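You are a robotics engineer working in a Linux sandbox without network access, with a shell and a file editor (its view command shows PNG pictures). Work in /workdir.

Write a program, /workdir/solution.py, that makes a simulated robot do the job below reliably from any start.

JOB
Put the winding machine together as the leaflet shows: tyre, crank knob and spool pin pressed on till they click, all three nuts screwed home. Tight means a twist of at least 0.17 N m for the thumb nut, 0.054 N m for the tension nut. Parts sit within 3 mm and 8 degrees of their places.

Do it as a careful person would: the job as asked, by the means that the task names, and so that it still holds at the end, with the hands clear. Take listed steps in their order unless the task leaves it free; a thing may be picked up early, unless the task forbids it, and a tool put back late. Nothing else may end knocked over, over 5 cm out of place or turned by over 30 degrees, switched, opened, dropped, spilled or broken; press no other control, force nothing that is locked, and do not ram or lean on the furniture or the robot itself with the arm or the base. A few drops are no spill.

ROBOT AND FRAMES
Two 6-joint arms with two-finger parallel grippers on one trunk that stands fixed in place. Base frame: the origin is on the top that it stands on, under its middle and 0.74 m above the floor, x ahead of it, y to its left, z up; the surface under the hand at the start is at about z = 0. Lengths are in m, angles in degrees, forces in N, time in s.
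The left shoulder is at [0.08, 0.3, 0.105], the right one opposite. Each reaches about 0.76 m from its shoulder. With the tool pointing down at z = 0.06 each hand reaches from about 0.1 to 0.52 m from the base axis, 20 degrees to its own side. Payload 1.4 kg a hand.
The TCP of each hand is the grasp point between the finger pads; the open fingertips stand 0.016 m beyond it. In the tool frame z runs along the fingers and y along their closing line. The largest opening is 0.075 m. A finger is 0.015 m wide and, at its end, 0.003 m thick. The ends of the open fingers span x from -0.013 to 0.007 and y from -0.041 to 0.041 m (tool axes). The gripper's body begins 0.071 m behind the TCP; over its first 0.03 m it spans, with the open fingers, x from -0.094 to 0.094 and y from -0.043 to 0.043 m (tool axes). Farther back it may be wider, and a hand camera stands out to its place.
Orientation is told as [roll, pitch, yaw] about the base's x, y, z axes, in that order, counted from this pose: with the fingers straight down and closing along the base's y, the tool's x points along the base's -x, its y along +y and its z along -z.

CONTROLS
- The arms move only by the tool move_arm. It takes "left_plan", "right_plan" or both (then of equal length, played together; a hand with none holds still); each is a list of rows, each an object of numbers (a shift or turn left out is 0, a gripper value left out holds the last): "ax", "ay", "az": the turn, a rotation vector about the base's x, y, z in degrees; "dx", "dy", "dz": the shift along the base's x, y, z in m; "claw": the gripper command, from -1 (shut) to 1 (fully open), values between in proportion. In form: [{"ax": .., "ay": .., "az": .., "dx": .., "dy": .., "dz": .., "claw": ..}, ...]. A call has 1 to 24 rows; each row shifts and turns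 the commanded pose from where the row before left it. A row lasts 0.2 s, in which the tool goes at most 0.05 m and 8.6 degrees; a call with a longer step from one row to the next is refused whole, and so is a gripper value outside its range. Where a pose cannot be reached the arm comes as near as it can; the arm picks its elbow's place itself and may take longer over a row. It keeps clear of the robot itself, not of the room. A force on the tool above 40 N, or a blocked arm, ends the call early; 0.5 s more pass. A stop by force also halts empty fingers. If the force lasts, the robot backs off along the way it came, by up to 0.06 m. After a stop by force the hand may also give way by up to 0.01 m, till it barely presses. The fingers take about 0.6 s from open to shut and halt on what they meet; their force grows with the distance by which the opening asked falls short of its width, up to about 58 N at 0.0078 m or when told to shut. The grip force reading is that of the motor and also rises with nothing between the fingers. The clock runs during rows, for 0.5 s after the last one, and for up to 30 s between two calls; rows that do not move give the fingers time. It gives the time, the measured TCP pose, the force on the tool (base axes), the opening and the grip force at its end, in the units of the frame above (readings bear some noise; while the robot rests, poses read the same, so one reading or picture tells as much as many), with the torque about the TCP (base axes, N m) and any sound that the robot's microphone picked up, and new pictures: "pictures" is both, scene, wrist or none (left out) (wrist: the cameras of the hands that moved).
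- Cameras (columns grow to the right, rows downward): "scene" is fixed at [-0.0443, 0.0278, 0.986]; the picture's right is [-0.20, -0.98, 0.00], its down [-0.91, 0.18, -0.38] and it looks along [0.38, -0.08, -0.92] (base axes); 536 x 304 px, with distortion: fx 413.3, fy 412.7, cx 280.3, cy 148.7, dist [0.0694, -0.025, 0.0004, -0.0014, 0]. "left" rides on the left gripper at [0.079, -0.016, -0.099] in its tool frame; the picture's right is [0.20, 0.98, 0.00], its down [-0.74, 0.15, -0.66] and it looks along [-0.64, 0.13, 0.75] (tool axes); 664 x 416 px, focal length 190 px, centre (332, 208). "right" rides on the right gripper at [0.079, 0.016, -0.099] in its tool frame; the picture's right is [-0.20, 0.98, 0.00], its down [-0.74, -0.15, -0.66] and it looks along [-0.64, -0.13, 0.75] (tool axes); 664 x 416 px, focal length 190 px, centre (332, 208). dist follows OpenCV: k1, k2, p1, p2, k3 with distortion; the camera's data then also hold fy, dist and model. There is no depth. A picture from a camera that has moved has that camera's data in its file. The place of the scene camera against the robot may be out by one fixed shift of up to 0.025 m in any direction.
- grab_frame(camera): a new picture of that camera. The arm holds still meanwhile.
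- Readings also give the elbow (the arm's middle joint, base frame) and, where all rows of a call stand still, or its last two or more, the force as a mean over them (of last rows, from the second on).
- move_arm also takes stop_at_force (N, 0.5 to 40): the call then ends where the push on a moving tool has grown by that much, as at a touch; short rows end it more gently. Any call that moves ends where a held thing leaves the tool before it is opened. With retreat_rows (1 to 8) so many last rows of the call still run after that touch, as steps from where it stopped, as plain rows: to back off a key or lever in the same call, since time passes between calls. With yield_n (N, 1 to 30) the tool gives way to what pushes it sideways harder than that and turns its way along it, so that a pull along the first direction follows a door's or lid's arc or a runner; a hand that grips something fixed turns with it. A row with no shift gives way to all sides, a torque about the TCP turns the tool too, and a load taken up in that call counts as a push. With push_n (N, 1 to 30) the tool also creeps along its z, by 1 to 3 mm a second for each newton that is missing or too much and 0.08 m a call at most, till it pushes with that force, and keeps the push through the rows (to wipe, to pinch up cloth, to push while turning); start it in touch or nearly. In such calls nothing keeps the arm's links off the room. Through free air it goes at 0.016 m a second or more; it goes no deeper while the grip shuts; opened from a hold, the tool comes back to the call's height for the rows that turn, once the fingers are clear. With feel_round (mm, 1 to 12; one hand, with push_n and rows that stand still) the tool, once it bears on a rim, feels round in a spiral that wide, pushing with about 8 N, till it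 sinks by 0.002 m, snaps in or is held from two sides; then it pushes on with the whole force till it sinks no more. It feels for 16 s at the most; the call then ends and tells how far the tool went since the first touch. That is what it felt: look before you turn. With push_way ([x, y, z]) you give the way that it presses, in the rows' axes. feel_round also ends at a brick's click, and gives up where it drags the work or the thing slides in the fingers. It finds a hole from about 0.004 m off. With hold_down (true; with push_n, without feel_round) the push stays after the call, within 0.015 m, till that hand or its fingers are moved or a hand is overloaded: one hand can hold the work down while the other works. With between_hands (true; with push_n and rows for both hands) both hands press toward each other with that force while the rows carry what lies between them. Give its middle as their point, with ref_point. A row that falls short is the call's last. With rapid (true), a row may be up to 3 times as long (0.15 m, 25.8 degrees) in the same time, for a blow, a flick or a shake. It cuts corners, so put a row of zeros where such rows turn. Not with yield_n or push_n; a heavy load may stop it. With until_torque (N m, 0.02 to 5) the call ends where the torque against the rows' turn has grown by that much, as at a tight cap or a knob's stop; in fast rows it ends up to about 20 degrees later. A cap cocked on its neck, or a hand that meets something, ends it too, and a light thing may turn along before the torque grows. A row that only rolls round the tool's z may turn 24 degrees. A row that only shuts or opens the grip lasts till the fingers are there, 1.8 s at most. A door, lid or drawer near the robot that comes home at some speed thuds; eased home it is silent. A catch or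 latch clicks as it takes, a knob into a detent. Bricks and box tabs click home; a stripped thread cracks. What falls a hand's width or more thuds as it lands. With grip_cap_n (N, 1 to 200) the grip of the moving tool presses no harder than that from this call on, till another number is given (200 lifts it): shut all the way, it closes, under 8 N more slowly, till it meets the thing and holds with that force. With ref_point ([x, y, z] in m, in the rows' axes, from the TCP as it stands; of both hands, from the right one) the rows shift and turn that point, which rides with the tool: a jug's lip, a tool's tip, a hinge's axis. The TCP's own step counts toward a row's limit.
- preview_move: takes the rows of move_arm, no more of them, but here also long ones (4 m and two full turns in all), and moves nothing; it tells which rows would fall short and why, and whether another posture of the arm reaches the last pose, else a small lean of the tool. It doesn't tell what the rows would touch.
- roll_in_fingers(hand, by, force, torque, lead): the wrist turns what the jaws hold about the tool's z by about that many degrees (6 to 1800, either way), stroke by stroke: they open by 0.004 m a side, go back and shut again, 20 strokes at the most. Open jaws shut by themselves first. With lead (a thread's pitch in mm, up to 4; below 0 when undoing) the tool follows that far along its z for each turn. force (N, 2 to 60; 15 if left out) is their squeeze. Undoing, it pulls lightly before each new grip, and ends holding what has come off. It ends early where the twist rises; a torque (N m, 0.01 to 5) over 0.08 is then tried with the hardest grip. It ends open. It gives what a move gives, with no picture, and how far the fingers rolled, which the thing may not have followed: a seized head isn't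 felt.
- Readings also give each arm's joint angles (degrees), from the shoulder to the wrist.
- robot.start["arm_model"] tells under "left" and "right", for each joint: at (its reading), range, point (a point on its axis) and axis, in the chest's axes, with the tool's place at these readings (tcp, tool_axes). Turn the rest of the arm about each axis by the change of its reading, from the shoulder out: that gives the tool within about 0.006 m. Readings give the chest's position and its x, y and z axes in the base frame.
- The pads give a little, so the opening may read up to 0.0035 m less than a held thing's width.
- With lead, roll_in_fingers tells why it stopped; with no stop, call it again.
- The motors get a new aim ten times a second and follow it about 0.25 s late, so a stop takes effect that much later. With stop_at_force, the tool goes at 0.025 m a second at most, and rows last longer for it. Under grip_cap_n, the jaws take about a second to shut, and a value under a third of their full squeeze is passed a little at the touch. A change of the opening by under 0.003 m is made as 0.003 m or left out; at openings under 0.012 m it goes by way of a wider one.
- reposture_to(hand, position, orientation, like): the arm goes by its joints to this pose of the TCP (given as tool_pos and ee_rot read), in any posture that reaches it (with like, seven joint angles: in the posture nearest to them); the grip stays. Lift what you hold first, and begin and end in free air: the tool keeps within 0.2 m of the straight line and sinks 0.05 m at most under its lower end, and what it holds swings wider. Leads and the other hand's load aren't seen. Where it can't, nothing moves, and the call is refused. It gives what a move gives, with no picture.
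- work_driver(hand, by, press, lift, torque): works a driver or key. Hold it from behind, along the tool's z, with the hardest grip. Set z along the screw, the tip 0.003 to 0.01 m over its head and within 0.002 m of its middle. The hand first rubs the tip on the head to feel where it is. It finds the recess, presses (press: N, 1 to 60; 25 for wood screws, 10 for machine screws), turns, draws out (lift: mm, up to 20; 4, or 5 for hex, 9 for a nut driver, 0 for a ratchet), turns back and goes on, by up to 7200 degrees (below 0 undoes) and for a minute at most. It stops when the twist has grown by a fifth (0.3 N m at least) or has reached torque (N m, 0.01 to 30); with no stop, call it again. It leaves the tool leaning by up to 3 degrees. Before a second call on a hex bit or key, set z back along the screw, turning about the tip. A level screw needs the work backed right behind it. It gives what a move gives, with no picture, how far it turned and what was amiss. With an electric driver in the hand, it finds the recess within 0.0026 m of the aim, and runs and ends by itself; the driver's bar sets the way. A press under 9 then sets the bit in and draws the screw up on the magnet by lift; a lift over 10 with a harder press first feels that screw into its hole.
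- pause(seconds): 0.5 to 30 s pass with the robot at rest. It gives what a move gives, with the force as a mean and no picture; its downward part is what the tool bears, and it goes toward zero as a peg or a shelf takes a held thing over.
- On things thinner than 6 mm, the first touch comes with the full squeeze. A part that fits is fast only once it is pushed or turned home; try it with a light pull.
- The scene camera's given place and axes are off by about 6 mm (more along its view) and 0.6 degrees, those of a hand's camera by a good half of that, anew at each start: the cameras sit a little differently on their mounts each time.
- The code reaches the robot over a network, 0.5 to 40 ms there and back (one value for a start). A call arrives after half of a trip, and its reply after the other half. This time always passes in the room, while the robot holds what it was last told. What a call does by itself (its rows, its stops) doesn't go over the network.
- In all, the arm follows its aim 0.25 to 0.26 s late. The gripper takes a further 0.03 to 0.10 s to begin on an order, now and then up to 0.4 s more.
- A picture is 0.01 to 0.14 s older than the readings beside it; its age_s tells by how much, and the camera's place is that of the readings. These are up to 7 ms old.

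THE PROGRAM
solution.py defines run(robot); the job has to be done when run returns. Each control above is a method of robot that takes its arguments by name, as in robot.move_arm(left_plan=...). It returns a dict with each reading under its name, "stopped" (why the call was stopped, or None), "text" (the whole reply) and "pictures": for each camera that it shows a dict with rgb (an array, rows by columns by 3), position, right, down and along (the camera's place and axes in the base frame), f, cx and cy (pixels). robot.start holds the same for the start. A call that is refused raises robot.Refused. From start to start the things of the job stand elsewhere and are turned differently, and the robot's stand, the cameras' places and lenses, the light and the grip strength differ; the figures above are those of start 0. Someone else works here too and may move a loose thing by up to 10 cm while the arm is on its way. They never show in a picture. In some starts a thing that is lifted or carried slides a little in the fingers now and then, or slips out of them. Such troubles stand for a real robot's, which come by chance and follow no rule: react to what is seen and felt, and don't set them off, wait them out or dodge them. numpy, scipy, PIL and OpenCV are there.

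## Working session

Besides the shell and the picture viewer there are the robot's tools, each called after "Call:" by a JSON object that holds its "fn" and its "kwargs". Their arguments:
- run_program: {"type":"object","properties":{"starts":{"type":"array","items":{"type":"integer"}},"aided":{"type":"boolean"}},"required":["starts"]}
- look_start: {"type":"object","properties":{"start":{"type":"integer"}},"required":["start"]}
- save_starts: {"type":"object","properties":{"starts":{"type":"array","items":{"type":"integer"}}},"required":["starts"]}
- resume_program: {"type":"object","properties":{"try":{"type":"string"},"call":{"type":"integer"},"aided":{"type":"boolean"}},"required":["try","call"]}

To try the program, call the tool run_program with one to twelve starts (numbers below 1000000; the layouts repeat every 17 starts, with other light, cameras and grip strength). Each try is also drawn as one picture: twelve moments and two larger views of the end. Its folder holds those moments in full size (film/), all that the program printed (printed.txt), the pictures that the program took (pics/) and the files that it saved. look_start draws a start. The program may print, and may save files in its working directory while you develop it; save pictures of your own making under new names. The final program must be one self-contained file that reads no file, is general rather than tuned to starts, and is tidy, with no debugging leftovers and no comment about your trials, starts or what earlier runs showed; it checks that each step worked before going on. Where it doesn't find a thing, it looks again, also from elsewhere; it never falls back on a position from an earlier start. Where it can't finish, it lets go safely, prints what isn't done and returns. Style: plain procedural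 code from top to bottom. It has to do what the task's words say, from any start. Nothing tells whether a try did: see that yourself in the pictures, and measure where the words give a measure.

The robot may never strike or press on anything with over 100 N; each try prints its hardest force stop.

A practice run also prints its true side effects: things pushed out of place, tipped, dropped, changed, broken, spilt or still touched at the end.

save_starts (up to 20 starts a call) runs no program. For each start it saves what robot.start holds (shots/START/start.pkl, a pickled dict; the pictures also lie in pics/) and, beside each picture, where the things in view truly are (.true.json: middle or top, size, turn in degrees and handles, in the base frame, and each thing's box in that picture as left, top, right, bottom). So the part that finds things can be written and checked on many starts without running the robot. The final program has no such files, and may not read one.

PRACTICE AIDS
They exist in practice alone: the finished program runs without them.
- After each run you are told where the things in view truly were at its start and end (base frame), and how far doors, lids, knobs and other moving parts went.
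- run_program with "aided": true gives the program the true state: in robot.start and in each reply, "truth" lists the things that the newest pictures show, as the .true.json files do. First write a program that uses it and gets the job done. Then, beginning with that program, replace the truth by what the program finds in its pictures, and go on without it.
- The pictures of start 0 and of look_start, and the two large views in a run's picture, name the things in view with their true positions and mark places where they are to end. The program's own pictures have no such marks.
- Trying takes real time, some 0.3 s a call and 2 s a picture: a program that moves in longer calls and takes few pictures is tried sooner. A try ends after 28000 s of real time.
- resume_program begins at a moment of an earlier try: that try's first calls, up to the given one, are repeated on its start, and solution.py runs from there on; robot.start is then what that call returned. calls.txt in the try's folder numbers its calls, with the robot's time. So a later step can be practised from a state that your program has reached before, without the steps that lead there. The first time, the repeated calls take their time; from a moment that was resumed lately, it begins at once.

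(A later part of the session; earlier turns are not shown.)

```bash
cd /workdir; cat src/p8*.py src/p5*.py
```

```text
TIP = 16.5
# Each grip's width, its height over the part's foot and its depth in the fingers (mm), and its force.
GRIPS = {'spindle': (11.9, 26, 8, 30), 'tyre': (25.7, 5.5, 3.5, 6), 'wheel': (17.7, 28, 10, 45), 'spacer': (15.3, 14, 6, 25),
         'bar': (30, 4, 3.5, 55), 'thumb nut': (23.8, 9.3, 5, 25), 'disc': (26, 3, 4, 25), 'tension nut': (21.2, 9.3, 5, 25),
         'crank': (19.2, 4.5, 3.5, 40), 'knob': (16.6, 19, 6, 50), 'spool pin': (19.8, 7, 5, 50), 'bobbin': (20, 6, 5.5, 15),
         'spool': (27.8, 8, 6.5, 20), 'shaft': (5.9, 26, 6, 30), 'crank pin': (6, 14.5, 4.5, 40)}
PRESS_FITS = ('knob', 'spool pin')
# For each nut, the twist (N m) to which it is tightened and the grip (N) for that.
TWISTS = {'thumb nut': (0.25, 40), 'tension nut': (0.09, 20)}
HAND_BLOCKS = [(-71, box(-95, 95, -44, 44)), (-62, box(-62, 20, -68, 68))]
HAND = shape(*[loft((-150, outline), (z, outline), step=200) for z, outline in HAND_BLOCKS])
HAND_CORNERS = np.array([(x, y, z) for front, outline in HAND_BLOCKS for x, y in outline for z in (front, -130)]) * MM
FINGER_CORNERS = np.array([(x, y, z) for z, far, near, _, thick in FINGER_SECTIONS[1:] for x in (far, (far + near) / 2, near)
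                           for y in (0, thick)]) * MM


def placed(*but):
    return [thing for thing in cell['things'] if thing['pose'] is not None and not any(thing is other for other in but)]


def solids(*but):
    """All that is known to stand on the table, as (body, pose)."""
    return [(BASE, cell['places'][-1])] + cell['trays'] + cell['stands'] + [(BODIES[thing['name']], thing['pose']) for thing in placed(*but)]


def outline_points(bodies):
    return np.vstack([carry(T, body['edges'][:, :3]) for body, T in bodies])


def clutter(place, *but):
    """Points on and under all that stands near a place."""
    points = outline_points(solids(*but))
    points = points[np.linalg.norm((points - place)[:, :2], axis=1) < 0.14]
    points = (points[:, None] - np.arange(0, 0.09, 0.005)[:, None] * Z).reshape(-1, 3)
    points = points[points[:, 2] > 2 * MM]
    return points[np.unique(np.round(points / (2 * MM)).astype(int) @ [1, 2000, 4000000], return_index=True)[1]]


def finger_points(tool, width):
    return np.vstack([carry(tool, (FINGER_CORNERS + Y * width / 2) * [1, side, 1]) for side in (1, -1)])


def in_bounds(tool, width):
    """Whether the hand stays above the floor, off the robot's pole and, where it is low, close to the trays."""
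    tips, corners = finger_points(tool, width), carry(tool, HAND_CORNERS)
    if (tips[:, 2] - floor_at(tips)).min() < 0 or (corners[:, 2] - floor_at(corners)).min() < 5 * MM:
        return False
    rims = outline_points(cell['trays'])
    beyond = corners[:, 0] - 0.4 * corners[:, 2] > rims[:, 0].max() + 0.035
    aside = (corners[:, 2] < 0.12) & ((corners[:, 1] > rims[:, 1].max() + 0.085) | (corners[:, 1] < rims[:, 1].min() - 0.15))
    return not (beyond | aside | (np.hypot(*corners[:, :2].T) < 0.06)).any()


def clearance(cloud, tool, width, opening):
    """How far (mm) the hand stays from the points while its fingers go between a width and an opening."""
    local = carry(inv(tool), cloud)
    high = local[local[:, 2] < -60 * MM]
    gap = abs(local[:, 1])
    local[:, 1] = np.where(gap < width / 2 + 1.5 * MM, gap - width / 2, np.maximum(1.5 * MM, gap - opening / 2))
    near = local[(local[:, 2] < 22 * MM) & (local[:, 1] < 30 * MM) & (abs(local[:, 0] + 25 * MM) < 40 * MM)]
    return -max(depth_in(FINGERS[1], near).max(initial=-1), depth_in(HAND, high).max(initial=-1) + 4 * MM) / MM


def with_level_y(T):
    """The pose of a round part, spun about its axis so that its y is level."""
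    return frame(T[:3, 3], turn(Z, np.degrees(np.arctan2(T[1, 2], T[0, 2]))) @ turn(Y, tilt_of(T)))


def grasps(arm, thing):
    """All the ways to hold a thing with the fingers more or less down, the cheapest first."""
    name, T = thing['name'], thing['pose']
    poses = [T] + [T @ frame(2 * middle_of(BODIES[name]), turn(Y, 180))] * int(name in REVERSIBLE and tilt_of(T) > 45)
    grips = ['shaft'] if name == 'spool pin' and tilt_of(T) > 30 else [name] + ['crank pin'] * (name == 'crank')
    ahead, ways = bearing_from(arm, T[:3, 3]), []
    for grip, pose in product(grips, poses if name in KEYED else map(with_level_y, poses)):
        _, height, bite, _ = GRIPS[grip]
        point = np.array([CRANK_THROW * (grip == 'crank pin'), 0, height]) * MM
        for spin, lean in product(range(0, 360, 180 if grip in KEYED else 15), range(-180, 180, 5)):
            spun = pose @ frame(R=turn(Z, spin))
            R = spun[:3, :3] @ turn(Y, -lean) @ DOWN
            slant, sideways = np.degrees(np.arccos(np.clip(-R[2, 2], -1, 1))), abs(np.degrees(np.arcsin(np.clip(R[2, 1], -1, 1))))
            roll = wrapped(np.degrees(np.arctan2(-R[0, 1], R[1, 1])) - ahead)
            if slant < 47 and sideways < 35 and abs(roll) < 135:
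                direct = lean == 0 and grip == name and tilt_of(pose) < 10
                cost = 1.5 * (not direct) + np.interp(abs(lean), (45, 55, 60), (0, 0.5, 2)) + slant / 80 + sideways / 20 + abs(roll) / 300
                ways += [dict(cost=cost + 0.4 * less, grip=grip, point=point, direct=direct, pose=pose if name in KEYED else spun, lean=lean,
                              tool=frame(carry(pose, point), R) @ frame((0, 0, (bite - less - TIP) * MM)))
                         for less in (0, 1, 2.2, 3.5) if bite - less > 2.2]
    return sorted(ways, key=lambda way: way['cost'])


def plan_grasp(arm, thing, seat):
    """The best way to take a thing, and whether it can go from there straight to its seat; None if there is no way."""
    name = thing['name']
    points = outline_points([(BODIES[name], thing['pose'])])
    above = (points[:, 2] - floor_at(points)).min()
    rise = np.clip(above - 7 * MM * (name in ON_STANDS and above > 3.5 * MM), -4 * MM, 4 * MM)
    around, best, most = clutter(points.mean(0), thing) + rise * Z, None, -np.inf
    for way in grasps(arm, thing):
        tool, width = way['tool'], GRIPS[way['grip']][0] * MM
        if 4.5 - way['cost'] <= most:
            break
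        if not in_bounds(raised(tool, -rise / MM), width + 8 * MM):
            continue
        cloud = np.vstack([around, points[abs(carry(inv(tool), points)[:, 1]) > width / 2 + 1.5 * MM]])
        room, opening = max((min(clearance(cloud, tool, width, width + 2 * gap * MM), gap / 2 + 1), width + 2 * gap * MM) for gap in (3, 4.5, 7))
        merit = room - way['cost'] - 3 * (room < 0.5) - 3 * (room < -0.6)
        if merit > most and room > -2.5 and reachable(arm, tool) and posture(arm, raised(tool, 20))[1] < 8:
            if way['direct'] and name in KEYED:
                way['direct'] = all(reachable(arm, raised(T @ inv(way['pose']) @ tool, 25)) for T in (seat, frame(seat[:3, 3], cell['places'][-1][:3, :3])))
                merit -= 1.45 * (not way['direct'])
            if merit > most:
                best, most = dict(way, opening=opening), merit
                best.update(room=room, rise=rise)  #D
    return best


def free_spots(arm, near):
    """Places within easy reach with room round them, the best first."""
    rims = outline_points(cell['trays'])
    spots = np.array([polar(arm, bearing, radius, 0) for bearing in range(-60, 31, 3) for radius in np.arange(0.23, 0.35, 0.015)])
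    spots = spots[(spots[:, 1] < rims[:, 1].max()) & (spots[:, 1] > rims[:, 1].min()) & (floor_at(spots) < DECK * MM)]
    spots[:, 2] = floor_at(spots)
    points = outline_points(solids())[::2, :2]
    room = np.array([np.linalg.norm(points - spot[:2], axis=1).min() for spot in spots])
    worth = np.minimum(room, 0.05) - 0.04 * np.linalg.norm(spots - near, axis=1) - 0.1 * abs(radius_from(arm, spots) - 0.28)
    chosen = []
    for spot in spots[np.argsort(-worth)][:120]:
        chosen += [spot] * all(np.linalg.norm(spot - other) > 0.03 for other in chosen)
    return chosen[:5]


def plan_rest(arm, thing):
    """Where to set the load down: upright if the hand can lean so far, else lying so that it can next time. Gives (pose, tool)."""
    name, held, width = thing['name'], thing['held'], arm['width']
    lying = 99 if name in ('spool pin', 'spindle') else 90
    spots = free_spots(arm, tool_now(arm)[:3, 3])
    for tilts in ((0, 4, -4, 8, -8, 12, -12), (lying, -lying)):
        best = -np.inf, None
        for spot in spots:
            cloud = clutter(spot)
            for tilt, roll in [(tilt, roll) for tilt in tilts for roll in range(-105, 106, 15)]:
                R = turn(Z, bearing_from(arm, spot) + roll) @ turn(Y, tilt)
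                pose = frame(spot, R) @ frame(-middle_of(BODIES[name]))
                points = outline_points([(BODIES[name], pose)])
                pose, points = raised(pose, (spot[2] - points[:, 2].min()) / MM), points + Z * (spot[2] - points[:, 2].min())
                tool = pose @ inv(held)
                awkward = abs(abs(roll) - 90) / 30 if name in KEYED else 3 * max(0, R[:2, 2] @ unit(spot[:2] - arm['points'][0][:2]) + 0.3)
                merit = 6 - awkward * (name in KEYED or abs(tilt) > 45) - abs(roll) / 200 - (abs(tilt) < 45) * abs(tilt) / 8
                if merit > best[0] and tool[2, 2] < -0.6 and in_bounds(raised(tool, 1.5), width + 12 * MM):
                    apart = np.linalg.norm(points[::8, None, :2] - cloud[::3, :2], axis=2).min(initial=1) / MM
                    room = min(6, clearance(cloud, tool, width, width + 14 * MM), apart - 6)
                    if room > 1 and merit + room - 6 > best[0] and reachable(arm, tool) and posture(arm, raised(tool, 25))[1] < 5:
                        best = merit + room - 6, (pose, tool)
            if best[0] > 4.4:
                break
        if best[1] is not None:
            return best[1]
    return None


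def tool_for(seat, held, yaw):
    """The tool's pose that puts a round load upright on a seat, the camera looking toward the yaw."""
    load = pointing((0, 0, 0), yaw) @ held
    return frame(seat[:3, 3], levelled(load)[:3, :3]) @ inv(held)


def plan_yaw(arm, thing, seat, lift, rolls=range(-90, 91, 10)):
    """The yaw at which the hand has most room at a seat, and sees it best; None if the seat is out of reach."""
    cloud, ahead = clutter(seat[:3, 3], thing), bearing_from(arm, seat[:3, 3])
    wide = cloud[np.linalg.norm((cloud - seat[:3, 3])[:, :2], axis=1) > arm['width'] / 2 + 2 * MM]
    others = solids(thing)
    worth = []
    for roll in rolls:
        tool = tool_for(seat, thing['held'], ahead + roll)
        eye, top = (raised(tool, lift) @ camera_on_tool(arm))[:3, 3], raised(seat, lift - 5)[:3, 3] + 12 * MM * unit(tool[:3, 0])
        screened = any(hidden(body, carry(inv(T), top[None]), carry(inv(T), eye))[0] for body, T in others)
        worth.append((min(clearance(wide, tool, arm['width'], arm['width'] + 10 * MM), 8) - abs(roll) / 60 - 3 * screened, ahead + roll))
    for _, yaw in sorted(worth, reverse=True):
        tool = tool_for(seat, thing['held'], yaw)
        if posture(arm, raised(tool, lift))[1] < 3 and reachable(arm, tool):
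            return yaw
    return None
ROW_KEYS = ('dx', 'dy', 'dz', 'ax', 'ay', 'az')


def pointing(place, yaw, lean=0):
    """A tool pose with the fingers down and the camera looking toward the yaw; a lean swings the tips that way."""
    return frame(place, turn(Z, yaw) @ turn(Y, -lean) @ DOWN)


def bearing_from(arm, place):
    x, y = (place - arm['points'][0])[:2]
    return np.degrees(np.arctan2(y, x))


def posture(arm, T):
    """Joint angles for a pose, and by how many degrees the tool's bearing falls short (180 if its place does)."""
    q, miss = solve(arm, T, np.radians([-bearing_from(arm, T[:3, 3]), 20, 100, 60, 90, 0]))
    return q, np.degrees(np.linalg.norm(miss[3:])) if np.linalg.norm(miss[:3]) < 4 * MM else 180


def claw(width):
    return float(np.clip(width / 0.0375 - 1, -1, 1))


def send(arm, rows, **options):
    """Plays rows, and keeps track of the pose that they command."""
    for k in range(0, len(rows), 24):
        reply = take_readings(cell['robot'].move_arm(**{arm['hand'] + '_plan': rows[k:k + 24]}, **options))
        short = re.search(r'as far as the arm can: row (\d+)', reply['text'])
        for row in rows[k:k + (int(short[1]) if short else 24)]:
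            step = [row.get(key, 0) for key in ROW_KEYS]
            arm['aim'] = nudged(arm['aim'], np.r_[step[:3], np.radians(step[3:])])
        if reply['stopped'] or 'now the measured one' in reply['text']:
            arm['aim'] = arm['reading']
        if reply['stopped'] or short:
            break
    return reply


def row_between(A, B):
    step = twist_between(A, B)
    return dict(zip(ROW_KEYS, np.r_[step[:3], np.degrees(step[3:])].tolist()))


def rows_needed(arm, start, end):
    """The step between two postures, in rows."""
    step = twist_between(chain(arm, start)[0], chain(arm, end)[0])
    return max(np.linalg.norm(step[:3]) / 0.049, np.linalg.norm(step[3:]) / np.radians(8.5))


def sweep(arm, start, end, pace):
    """Postures from one to another, a row apart: round the arm's foot, the height changing evenly."""
    foot = true_chain(arm, start)[1][0]
    ends = [true_chain(arm, q)[0] for q in (start, end)]
    polar = np.array([[np.hypot(*(T[:2, 3] - foot[:2])), np.arctan2(*(T[1::-1, 3] - foot[1::-1])), T[2, 3]] for T in ends])
    way = np.linalg.norm((polar[1] - polar[0]) * [1, polar[:, 0].max(), 1])
    count = int(np.ceil(max(way / pace, np.linalg.norm(twist_between(*ends)[3:]) / np.radians(7.5), 0.01)))
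    for _ in range(4):
        path = [start]
        for share in np.arange(1, count) / count:
            q = start + share * (end - start)
            radius, angle, height = polar[0] + share * (polar[1] - polar[0])
            place = foot[0] + radius * np.cos(angle), foot[1] + radius * np.sin(angle), height
            path.append(solve(arm, frame(place, true_chain(arm, q)[0][:3, :3]), q)[0])
        steps = list(zip(path, path[1:] + [end]))
        longest = max(rows_needed(arm, *step) for step in steps)
        if longest < 1:
            break
        count = int(count * min(longest, 1.3)) + 1
    return [q for a, b in steps for q in np.linspace(a, b, 2 if rows_needed(arm, a, b) < 1 else int(abs(b - a).sum() / 0.06) + 2)[1:]]


def rows_through(arm, goals, pace=0.045):
    """The rows that take the tool through poses, each reached as nearly as the arm can."""
    path = [joints_now(arm)]
    for T in goals:
        path += path[-1:] * (len(path) > 1) + sweep(arm, path[-1], posture(arm, T)[0], pace)
    poses = [chain(arm, q)[0] for q in path]
    return [row_between(*pair) for pair in zip(poses, poses[1:])]


def glide(arm, goals, pace=0.045, width=None, **options):
    rows = rows_through(arm, goals, pace)
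    if width is not None:
        rows[0]['claw'] = claw(width)
    return send(arm, rows, **options)


def reachable(arm, T):
    """Whether the arm gets to a pose, and keeps clear of the robot there."""
    q, short = posture(arm, T)
    if short > 1.5:
        return False
    easy = pointing(polar(arm, arm['side'] * bearing_from(arm, T[:3, 3]), 0.28, 0.1), bearing_from(arm, T[:3, 3]))
    poses = [chain(arm, angles)[0] for angles in (joints_now(arm), posture(arm, easy)[0], q)]
    reply = cell['robot'].preview_move(**{arm['hand'] + '_plan': [row_between(*pair) for pair in zip(poses, poses[1:])]})
    return 'row 2' not in str(reply.get(arm['hand'] + ' hand would fall short'))


def raised(T, mm):
    return shift_of(Z * mm * MM) @ T


def polar(arm, bearing, radius, height):
    """A place round the arm's foot; bearings count away from the other arm."""
    return np.r_[(arm['points'][0] + radius * turn(Z, bearing * arm['side'])[:, 0])[:2], height]


def radius_from(arm, place):
    return np.linalg.norm((place - arm['points'][0])[..., :2], axis=-1)


def shift_of(way):
    return frame(np.array(way, float))


def travel(arm, T, height=0.11, **options):
    """Goes to a pose by way of a safe height."""
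    here = tool_now(arm)
    goals = [shift_of(Z * (height - pose[2, 3])) @ pose for pose in (here, T) if pose[2, 3] < height - 3 * MM]
    return glide(arm, goals + [T], **options)


def arrive(arm, T, within=1.0 * MM, tries=4):
    """Corrects the last move until the tool is there."""
    for _ in range(tries):
        miss = twist_between(tool_now(arm), T)
        if np.linalg.norm(miss * [1, 1, 0.6, 0.04, 0.04, 0.02]) < within:
            break
        if glide(arm, [T])['stopped']:
            break
    return np.linalg.norm(twist_between(tool_now(arm), T)[:3]) < 3 * within


def set_jaws(arm, width, **options):
    return send(arm, [dict(claw=claw(width))], **options)


def push(arm, force, rows, **options):
    """Creeps straight down until the tool bears on something with a force."""
    here = joints_now(arm)
    lower = solve(arm, raised(tool_now(arm), -20), here)[0]
    way = unit(chain(arm, lower)[0][:3, 3] - chain(arm, here)[0][:3, 3])
    return send(arm, rows, push_n=force, push_way=way.tolist(), **options)


def ease_off(arm):
    """Takes the push out of the arm, without lifting the tool."""
    height = tool_now(arm)[2, 3]
    for _ in range(4):
        if arm['force'][2] < 2.5 or tool_now(arm)[2, 3] > height + 5 * MM:
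            break
        glide(arm, [raised(tool_now(arm), 0.8 * arm['force'][2])], 0.01)


def go_up(arm, mm):
    above = raised(tool_now(arm), mm)
    glide(arm, [above], 0.012)
    if tool_now(arm)[2, 3] < above[2, 3] - 5 * MM and posture(arm, above)[1] < 10:
        glide(arm, [above], 0.012)


def roll_to(arm, angle, pace=23.5, width=None, **options):
    """Rolls the wrist alone to an angle, after setting the jaws."""
    before, by = arm['reading'][:3, 2], np.degrees(arm['q'][5]) - angle
    if before @ arm['aim'][:3, 2] < np.cos(np.radians(4)):
        arm['aim'] = arm['reading']
    count = int(abs(by) / pace) + 1
    rows = [dict(zip(ROW_KEYS[3:], (arm['aim'][:3, 2] * by / count).tolist()))] * count
    reply = send(arm, ([] if width is None else [dict(claw=claw(width))]) + rows, **options)
    # A roll about a wrong axis tips the tool, which tells where the commanded axis really lies.
    if width is not None and abs(by) > 90:
        arm['aim'] = nudged(arm['aim'], np.r_[0, 0, 0, cross(before, arm['reading'][:3, 2]) / 2])
    print('  roll tip', np.degrees(cross(before, arm['reading'][:3, 2])), 'lag', np.degrees(cross(arm['reading'][:3, 2], arm['aim'][:3, 2])), 'j6 %.0f' % np.degrees(arm['q'][5]))  #D
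    return reply


def still(count):
    return [{} for _ in range(int(np.clip(count, 1, 24)))]
```

```bash
cd /workdir; cat src/p4*.py src/p6*.py
```

```text
JOINTS = [0, 1, 3, 4, 5, 6]
DOWN = np.diag([-1.0, 1, -1])
BACKLASH = np.radians(0.08)
ARM_ERRORS = np.r_[[6 * MM] * 3, np.radians([1] * 3), np.radians([2.5] * 6), [3 * MM] * 3, np.radians([0.3] * 3)]
JOINT_NOISE = np.radians(0.1)
cell = dict(clicks=0)


def tool_reading(reply, hand):
    return frame(reply[hand + '_tool_pos'], Rotation.from_euler('xyz', reply[hand + '_ee_rot'], degrees=True).as_matrix() @ DOWN)


def camera_reading(picture):
    return frame(picture['position'], Rotation.from_matrix(np.c_[picture['right'], picture['down'], picture['along']]).as_matrix())


def new_arm(start, hand):
    model, chest = start['arm_model'][hand], np.array(start['chest position'])
    at = np.radians(model['at'])[JOINTS]
    return dict(hand=hand, side=1 if hand == 'left' else -1, at=at, q=at, slack=np.zeros(6), errors=np.zeros(18),
                limits=np.radians(model['range'])[JOINTS] + np.radians([1, -1]),
                points=np.array(model['point'])[JOINTS] + chest, axes=unit(np.array(model['axis'])[JOINTS]),
                tool=frame(model['tcp'] + chest, Rotation.from_matrix(np.transpose(model['tool_axes'])).as_matrix()),
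                mount=inv(tool_reading(start, hand)) @ camera_reading(start['pictures'][hand]),
                aim=tool_reading(start, hand), load=None, width=start[hand + '_width'],
                covariance=np.diag(ARM_ERRORS ** 2), sightings=[], mount_terms=(np.zeros((6, 6)), np.zeros(6)))


def chain(arm, q, root=np.eye(4)):
    """The tool's pose at these joint angles, with a point on each joint's axis and its direction."""
    T, points, axes = root, [], []
    for point, axis, angle in zip(arm['points'], arm['axes'], q - arm['at']):
        points.append(T[:3, :3] @ point + T[:3, 3])
        axes.append(T[:3, :3] @ axis)
        R = cv2.Rodrigues(angle * axis)[0]
        T = T @ frame(point - R @ point, R)
    return T @ arm['tool'], np.array(points), np.array(axes)


def true_chain(arm, q):
    """The same with the arm's errors as far as they have been learnt."""
    return chain(arm, q + arm['errors'][6:12], nudged(np.eye(4), arm['errors'][:6], arm['points'][0]))


def joints_now(arm):
    return arm['q'] - BACKLASH * arm['slack']


def tool_now(arm):
    return true_chain(arm, joints_now(arm))[0]


def camera_on_tool(arm):
    return nudged(arm['mount'], arm['errors'][12:])


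def solve(arm, T, q, model=true_chain):
    """Joint angles within their limits that put the tool at T, its place before its bearing; and what is left over."""
    weight = np.array([1, 1, 1, 0.03, 0.03, 0.03])
    low, high = arm['limits'].T
    for _ in range(30):
        pose, points, axes = model(arm, q)
        miss, rates = twist_between(pose, T), screws(points, axes, pose[:3, 3]) * weight[:, None]
        free = np.ones(6, bool)
        for _ in range(2):
            step = np.linalg.solve((rates * free).T @ (rates * free) + 1e-7 * np.eye(6), (rates * free).T @ (miss * weight))
            free &= ~((q <= low) & (step < 0) | (q >= high) & (step > 0))
        if abs(step).max() < 1e-4:
            break
        q = np.clip(q + step * min(1, 0.5 / abs(step).max()), low, high)
    return q, miss


def take_readings(reply):
    cell['clicks'] += bool(re.search('heard:.*(snap|click)', reply['text']))
    for hand, arm in cell['arms'].items():
        rough = np.radians(reply[hand + '_joint angles'])[JOINTS]
        pose, points, axes = chain(arm, rough)
        weight = np.array([1, 1, 1, 0.06, 0.06, 0.06])
        rates = screws(points, axes, pose[:3, 3]) * weight[:, None]
        q = rough + np.linalg.solve(rates.T @ rates + 0.06 ** 2 * np.eye(6), rates.T @ (twist_between(pose, tool_reading(reply, hand)) * weight))
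        arm['slack'] = np.clip(arm['slack'] + (q - arm['q']) / 0.004, -1, 1)
        arm.update(q=q, reading=tool_reading(reply, hand), width=reply[hand + '_width'], force=np.array(reply[hand + '_force']))
    return reply


def camera_rates(arm, q, about):
    """The camera's pose, and its twists about a point per unit of each of the arm's errors."""
    tool, points, axes = true_chain(arm, q)
    camera = tool @ camera_on_tool(arm)
    root, eye, turned = np.tile(arm['points'][0], (3, 1)), np.tile(camera[:3, 3], (3, 1)), tool[:3, :3]
    return camera, np.c_[np.eye(6)[:, :3], screws(root, np.eye(3), about), screws(points, axes, about),
                         np.r_[turned, 0 * turned], screws(eye, turned.T, about)]


def calibrate():
    """Fits both arms' errors, and the places where the base has stood, to all sightings of the base."""
    arms, places = list(cell['arms'].values()), cell['places']
    size = 36 + 3 * len(places)
    for _ in range(2):
        H = np.diag(np.r_[ARM_ERRORS ** -2, ARM_ERRORS ** -2, np.full(size - 36, 100.0)])
        b = -np.diag(H) * np.r_[arms[0]['errors'], arms[1]['errors'], np.zeros(size - 36)]
        for k, arm in enumerate(arms):
            mount = slice(18 * k + 12, 18 * k + 18)
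            info, seen = arm['mount_terms']
            H[mount, mount] += info
            b[mount] += info @ (seen - arm['errors'][12:])
            for q, index, camera_on_base, info in arm['sightings']:
                base = places[index]
                camera, rates = camera_rates(arm, q, base[:3, 3])
                miss = twist_between(camera, base @ camera_on_base, base[:3, 3])
                axes = np.kron(np.eye(2), base[:3, :3])
                info = axes @ info @ axes.T
                info = np.linalg.solve(np.eye(6) + info @ rates[:, 6:12] @ rates[:, 6:12].T * JOINT_NOISE ** 2, info)
                info = info / (1 + miss @ info @ miss / 40)
                row = np.zeros((6, size))
                row[:, 18 * k:18 * k + 18], row[:, 36 + 3 * index:39 + 3 * index] = rates, -np.eye(6)[:, [0, 1, 5]]
                H, b = H + row.T @ info @ row, b + row.T @ info @ miss
        covariance = np.linalg.inv(H)
        step = covariance @ b
        for k, arm in enumerate(arms):
            own = np.r_[18 * k:18 * k + 18, size - 3:size]
            arm.update(errors=arm['errors'] + step[18 * k:18 * k + 18], covariance=covariance[np.ix_(own, own)])
        for index, (x, y, yaw) in enumerate(step[36:].reshape(-1, 3)):
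            places[index] = nudged(places[index], np.array([x, y, 0, 0, 0, yaw]))


def finger_frames(tool, width):
    return [(FINGERS[side], tool @ frame((0, side * width / 2, 0))) for side in (1, -1)]


def shot_from(arm, picture):
    shot = develop(picture)
    q = joints_now(arm)
    tool = true_chain(arm, q)[0]
    return dict(shot, arm=arm, q=q, tool=tool, pose=tool @ camera_on_tool(arm), hand=finger_frames(tool, arm['width']) + [(PALM, tool)])


def look(arm):
    return shot_from(arm, cell['robot'].grab_frame(camera=arm['hand'])['pictures'][arm['hand']])


def measure_mount(arm, shot):
    """Learns how the camera sits on the hand from the outline of the open fingers."""
    shot = dict(shot, pose=arm['mount'])
    steps = np.arange(-10, 11) * MM
    shifts = np.stack(np.meshgrid(steps, steps, steps), -1).reshape(-1, 3)
    fingers = finger_frames(np.eye(4), arm['width'])
    upper = [(shape(loft((-200, box(-70, 20, -70, 70)), (-42, box(-70, 20, -70, 70)), step=200)), np.eye(4))]
    merit = np.zeros(len(shifts))
    for body, T in fingers:
        points, _, normal, outline = visible_edges(shot, body, T, upper)
        uv = pixels(shot, points[outline] + shifts[:, None])
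        across = sample(shot['gx'], uv).sum(2) * normal[outline, 0] + sample(shot['gy'], uv).sum(2) * normal[outline, 1]
        merit += np.sqrt(abs(across)).sum(1)
    eye = frame(arm['mount'][:3, 3])
    views = [(shot, body, inv(eye) @ T, upper) for body, T in fingers]
    pose, info, found = settle(views, eye, spread_of(3, 0.3), (2, 1.5, 1, 1, 1), frame(shifts[merit.argmax()]) @ eye)
    seen = -twist_between(eye, pose)
    arm['mount_terms'] = (np.linalg.solve(np.eye(6) + info @ spread_of(0.2, 0.2), info), seen)
    arm['errors'][12:] = seen
    return found


def base_spread(shot):
    """How far off the base may appear in a shot, as a covariance."""
    arm = shot['arm']
    rates = camera_rates(arm, shot['q'], cell['places'][-1][:3, 3])[1]
    both = np.c_[rates, -np.eye(6)[:, [0, 1, 5]]]
    return both @ arm['covariance'] @ both.T + rates[:, 6:12] @ rates[:, 6:12].T * JOINT_NOISE ** 2


def sight_base(shot, screens=(), guess=None):
    """Finds the base near where it should be in a shot, and learns from it. Gives its pose in that shot, or None."""
    base, spread = cell['places'][-1], base_spread(shot)
    screens = shot['hand'] + list(screens)
    doubt = np.sqrt(np.trace(spread[:3, :3]) + 0.01 * np.trace(spread[3:, 3:]))
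    guesses = [base if guess is None else guess]
    if doubt > 2 * MM:
        guesses.append(settle([(green_only(shot), DECK_TOP, np.eye(4), screens)], base, 4 * spread, (20, 14, 10, 6, 3, 2), guesses[0])[0])
    fits = [settle([(shot, BASE, np.eye(4), screens)], base, 4 * spread, guess=guess) for guess in guesses]
    pose, info, found = max(fits, key=lambda fit: fit[2])
    shot['found'] = found  #D
    if found < 0.35:
        return None
    axes = np.kron(np.eye(2), pose[:3, :3])
    shot['arm']['sightings'].append((shot['q'], len(cell['places']) - 1, inv(pose) @ shot['pose'], axes.T @ info @ axes / 4))
    return pose
GROUND_STEP = 4 * MM
GROUND = np.dstack(np.meshgrid(np.arange(0, 0.62, GROUND_STEP), np.arange(-0.62, 0.62, GROUND_STEP), 0))
PINS = shape(*[post(name, 2.9, top) for name, top in (('first', 53), ('second', 53), ('spindle', 29.2), ('wheel', 29.2), ('tension', 44.6))])
CALIBRATION_STATIONS = [(-45, 0.24, 0.17, 0), (-60, 0.3, 0.13, 25), (-75, 0.24, 0.13, 0), (-45, 0.34, 0.11, 0), (-20, 0.33, 0.13, 0),
                        (-10, 0.26, 0.22, 20), (15, 0.24, 0.15, 0), (-30, 0.2, 0.12, -15), (-40, 0.38, 0.2, 25), (-30, 0.3, 0.11, -15)]


def yaw_of(T):
    return np.degrees(np.arctan2(T[1, 0], T[0, 0]))


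def wrapped(degrees, period=360):
    return (degrees + period / 2) % period - period / 2


def unscreened(shot, points):
    """Which points lie in a shot and are not behind the hand."""
    eye = shot['pose'][:3, 3]
    free = in_picture(shot, pixels(shot, points))
    for body, T in shot['hand']:
        free[free] = ~hidden(body, carry(inv(T), points[free]), carry(inv(T), eye), -2 * MM)
    return free


def ground_map(shot, image, height):
    """An image of a shot laid out on the ground, and where the shot shows that ground."""
    points = GROUND + height * MM * Z
    return sample(image, pixels(shot, points)), unscreened(shot, points.reshape(-1, 3)).reshape(points.shape[:2])


def spot_rectangle(evidence, halves):
    """Where on the ground the evidence fills a rectangle and stops at its sides, and how well."""
    around = np.dstack(np.meshgrid(*[np.arange(-48, 49) * GROUND_STEP / MM] * 2))
    best = -1, None
    for yaw in range(-90, 90, 3):
        outside = (abs(around @ turn(Z, yaw)[:2, :2]) - halves).max(2)
        kernel = (outside < 20) * np.where(outside < 0, 1, -1) / np.sum(outside < 0)
        merit = cv2.filter2D(np.float32(evidence), -1, kernel, borderType=cv2.BORDER_CONSTANT)
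        if merit.max() > best[0]:
            best = merit.max(), frame(GROUND.reshape(-1, 3)[merit.argmax()], turn(Z, yaw))
    return best[1], best[0]


def spot_base(shot):
    """Where a shot shows a green plate of the base's size, either way round; None if nowhere."""
    green, seen = ground_map(shot, greenness(shot['image']), DECK)
    pose, merit = spot_rectangle(seen * np.where(green > 0.07, 1, -0.3), DECK_OUTLINE[2])
    return pose if merit > 0.3 else None


def fitted_bodies():
    return [(BODIES[thing['name']], thing['pose']) for thing in cell['things'] if thing['fitted']]


def move_base(T):
    """Notes that the base, with all that is on it, now stands at T."""
    T = frame(T[:3, 3] * [1, 1, 0], turn(Z, yaw_of(T)))
    for thing in cell['things']:
        if thing['fitted']:
            thing['pose'] = T @ inv(cell['places'][-1]) @ thing['pose']
    cell['places'].append(T)


def right_way_round(shot, rough):
    """The base's pose in a shot, told from its half turn by the posts or else by how it stood before; None if nothing tells."""
    spread = spread_of(15, (4, 4, 6))
    pose = settle([(green_only(shot), DECK_TOP, np.eye(4), shot['hand'])], rough, spread, (10, 6, 4, 3, 2))[0]
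    fits = [settle([(shot, BASE, np.eye(4), shot['hand'])], pose @ frame(R=turn(Z, yaw)), spread)[0] for yaw in (0, 180)]
    merits = [search([(shot, PINS, np.eye(4), shot['hand'])], [fit], grid(2, 2, 0, 1))[1] for fit in fits]
    if max(merits) > min(merits) + 0.1 and not fitted_bodies():
        return fits[np.argmax(merits)]
    return max(fits, key=lambda fit: fit[:3, 0] @ cell['places'][-1][:3, 0]) if cell['places'] else None


def station_pose(arm, station, target):
    """The tool at a station (bearing, radius, height, lean), turned so that a target shows beside the fingers."""
    place = polar(arm, *station[:3])
    ahead = bearing_from(arm, place)
    toward = np.degrees(np.arctan2(*(target - place + 0.03 * turn(Z, ahead)[:, 0])[1::-1]))
    aside = np.clip(250 * (np.linalg.norm((target - place)[:2]) - 0.06), 0, 40) * (1 if station[0] % 2 else -1)
    return pointing(place, ahead + np.clip(wrapped(toward + aside - ahead), -100, 100), station[3])


def find_base(arm):
    """Looks for the base from one station after another, and notes where it stands."""
    for station in CALIBRATION_STATIONS:
        travel(arm, station_pose(arm, station, np.array([0.3, 0, 0])))
        shot = look(arm)
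        rough = spot_base(shot)
        pose = None if rough is None else right_way_round(shot, rough)
        if pose is not None:
            move_base(pose)
            calibrate()
            if sight_base(shot, fitted_bodies(), pose) is not None:
                calibrate()
                return True
    return False


def learn_arm(arm, stations):
    """Pictures the base from many postures, to learn how the arm differs from its readings."""
    for station in stations:
        travel(arm, station_pose(arm, station, cell['places'][-1][:3, 3]))
        shot = look(arm)
        rough = None if arm['sightings'] else spot_base(shot)
        pose = sight_base(shot, guess=None if rough is None else right_way_round(shot, rough))
        print('learn', shot['found'], None if pose is None else twist_between(cell['places'][-1], pose) * [1e3, 1e3, 1e3, 57, 57, 57])  #D
        calibrate()
    return len(arm['sightings']) > 4
```

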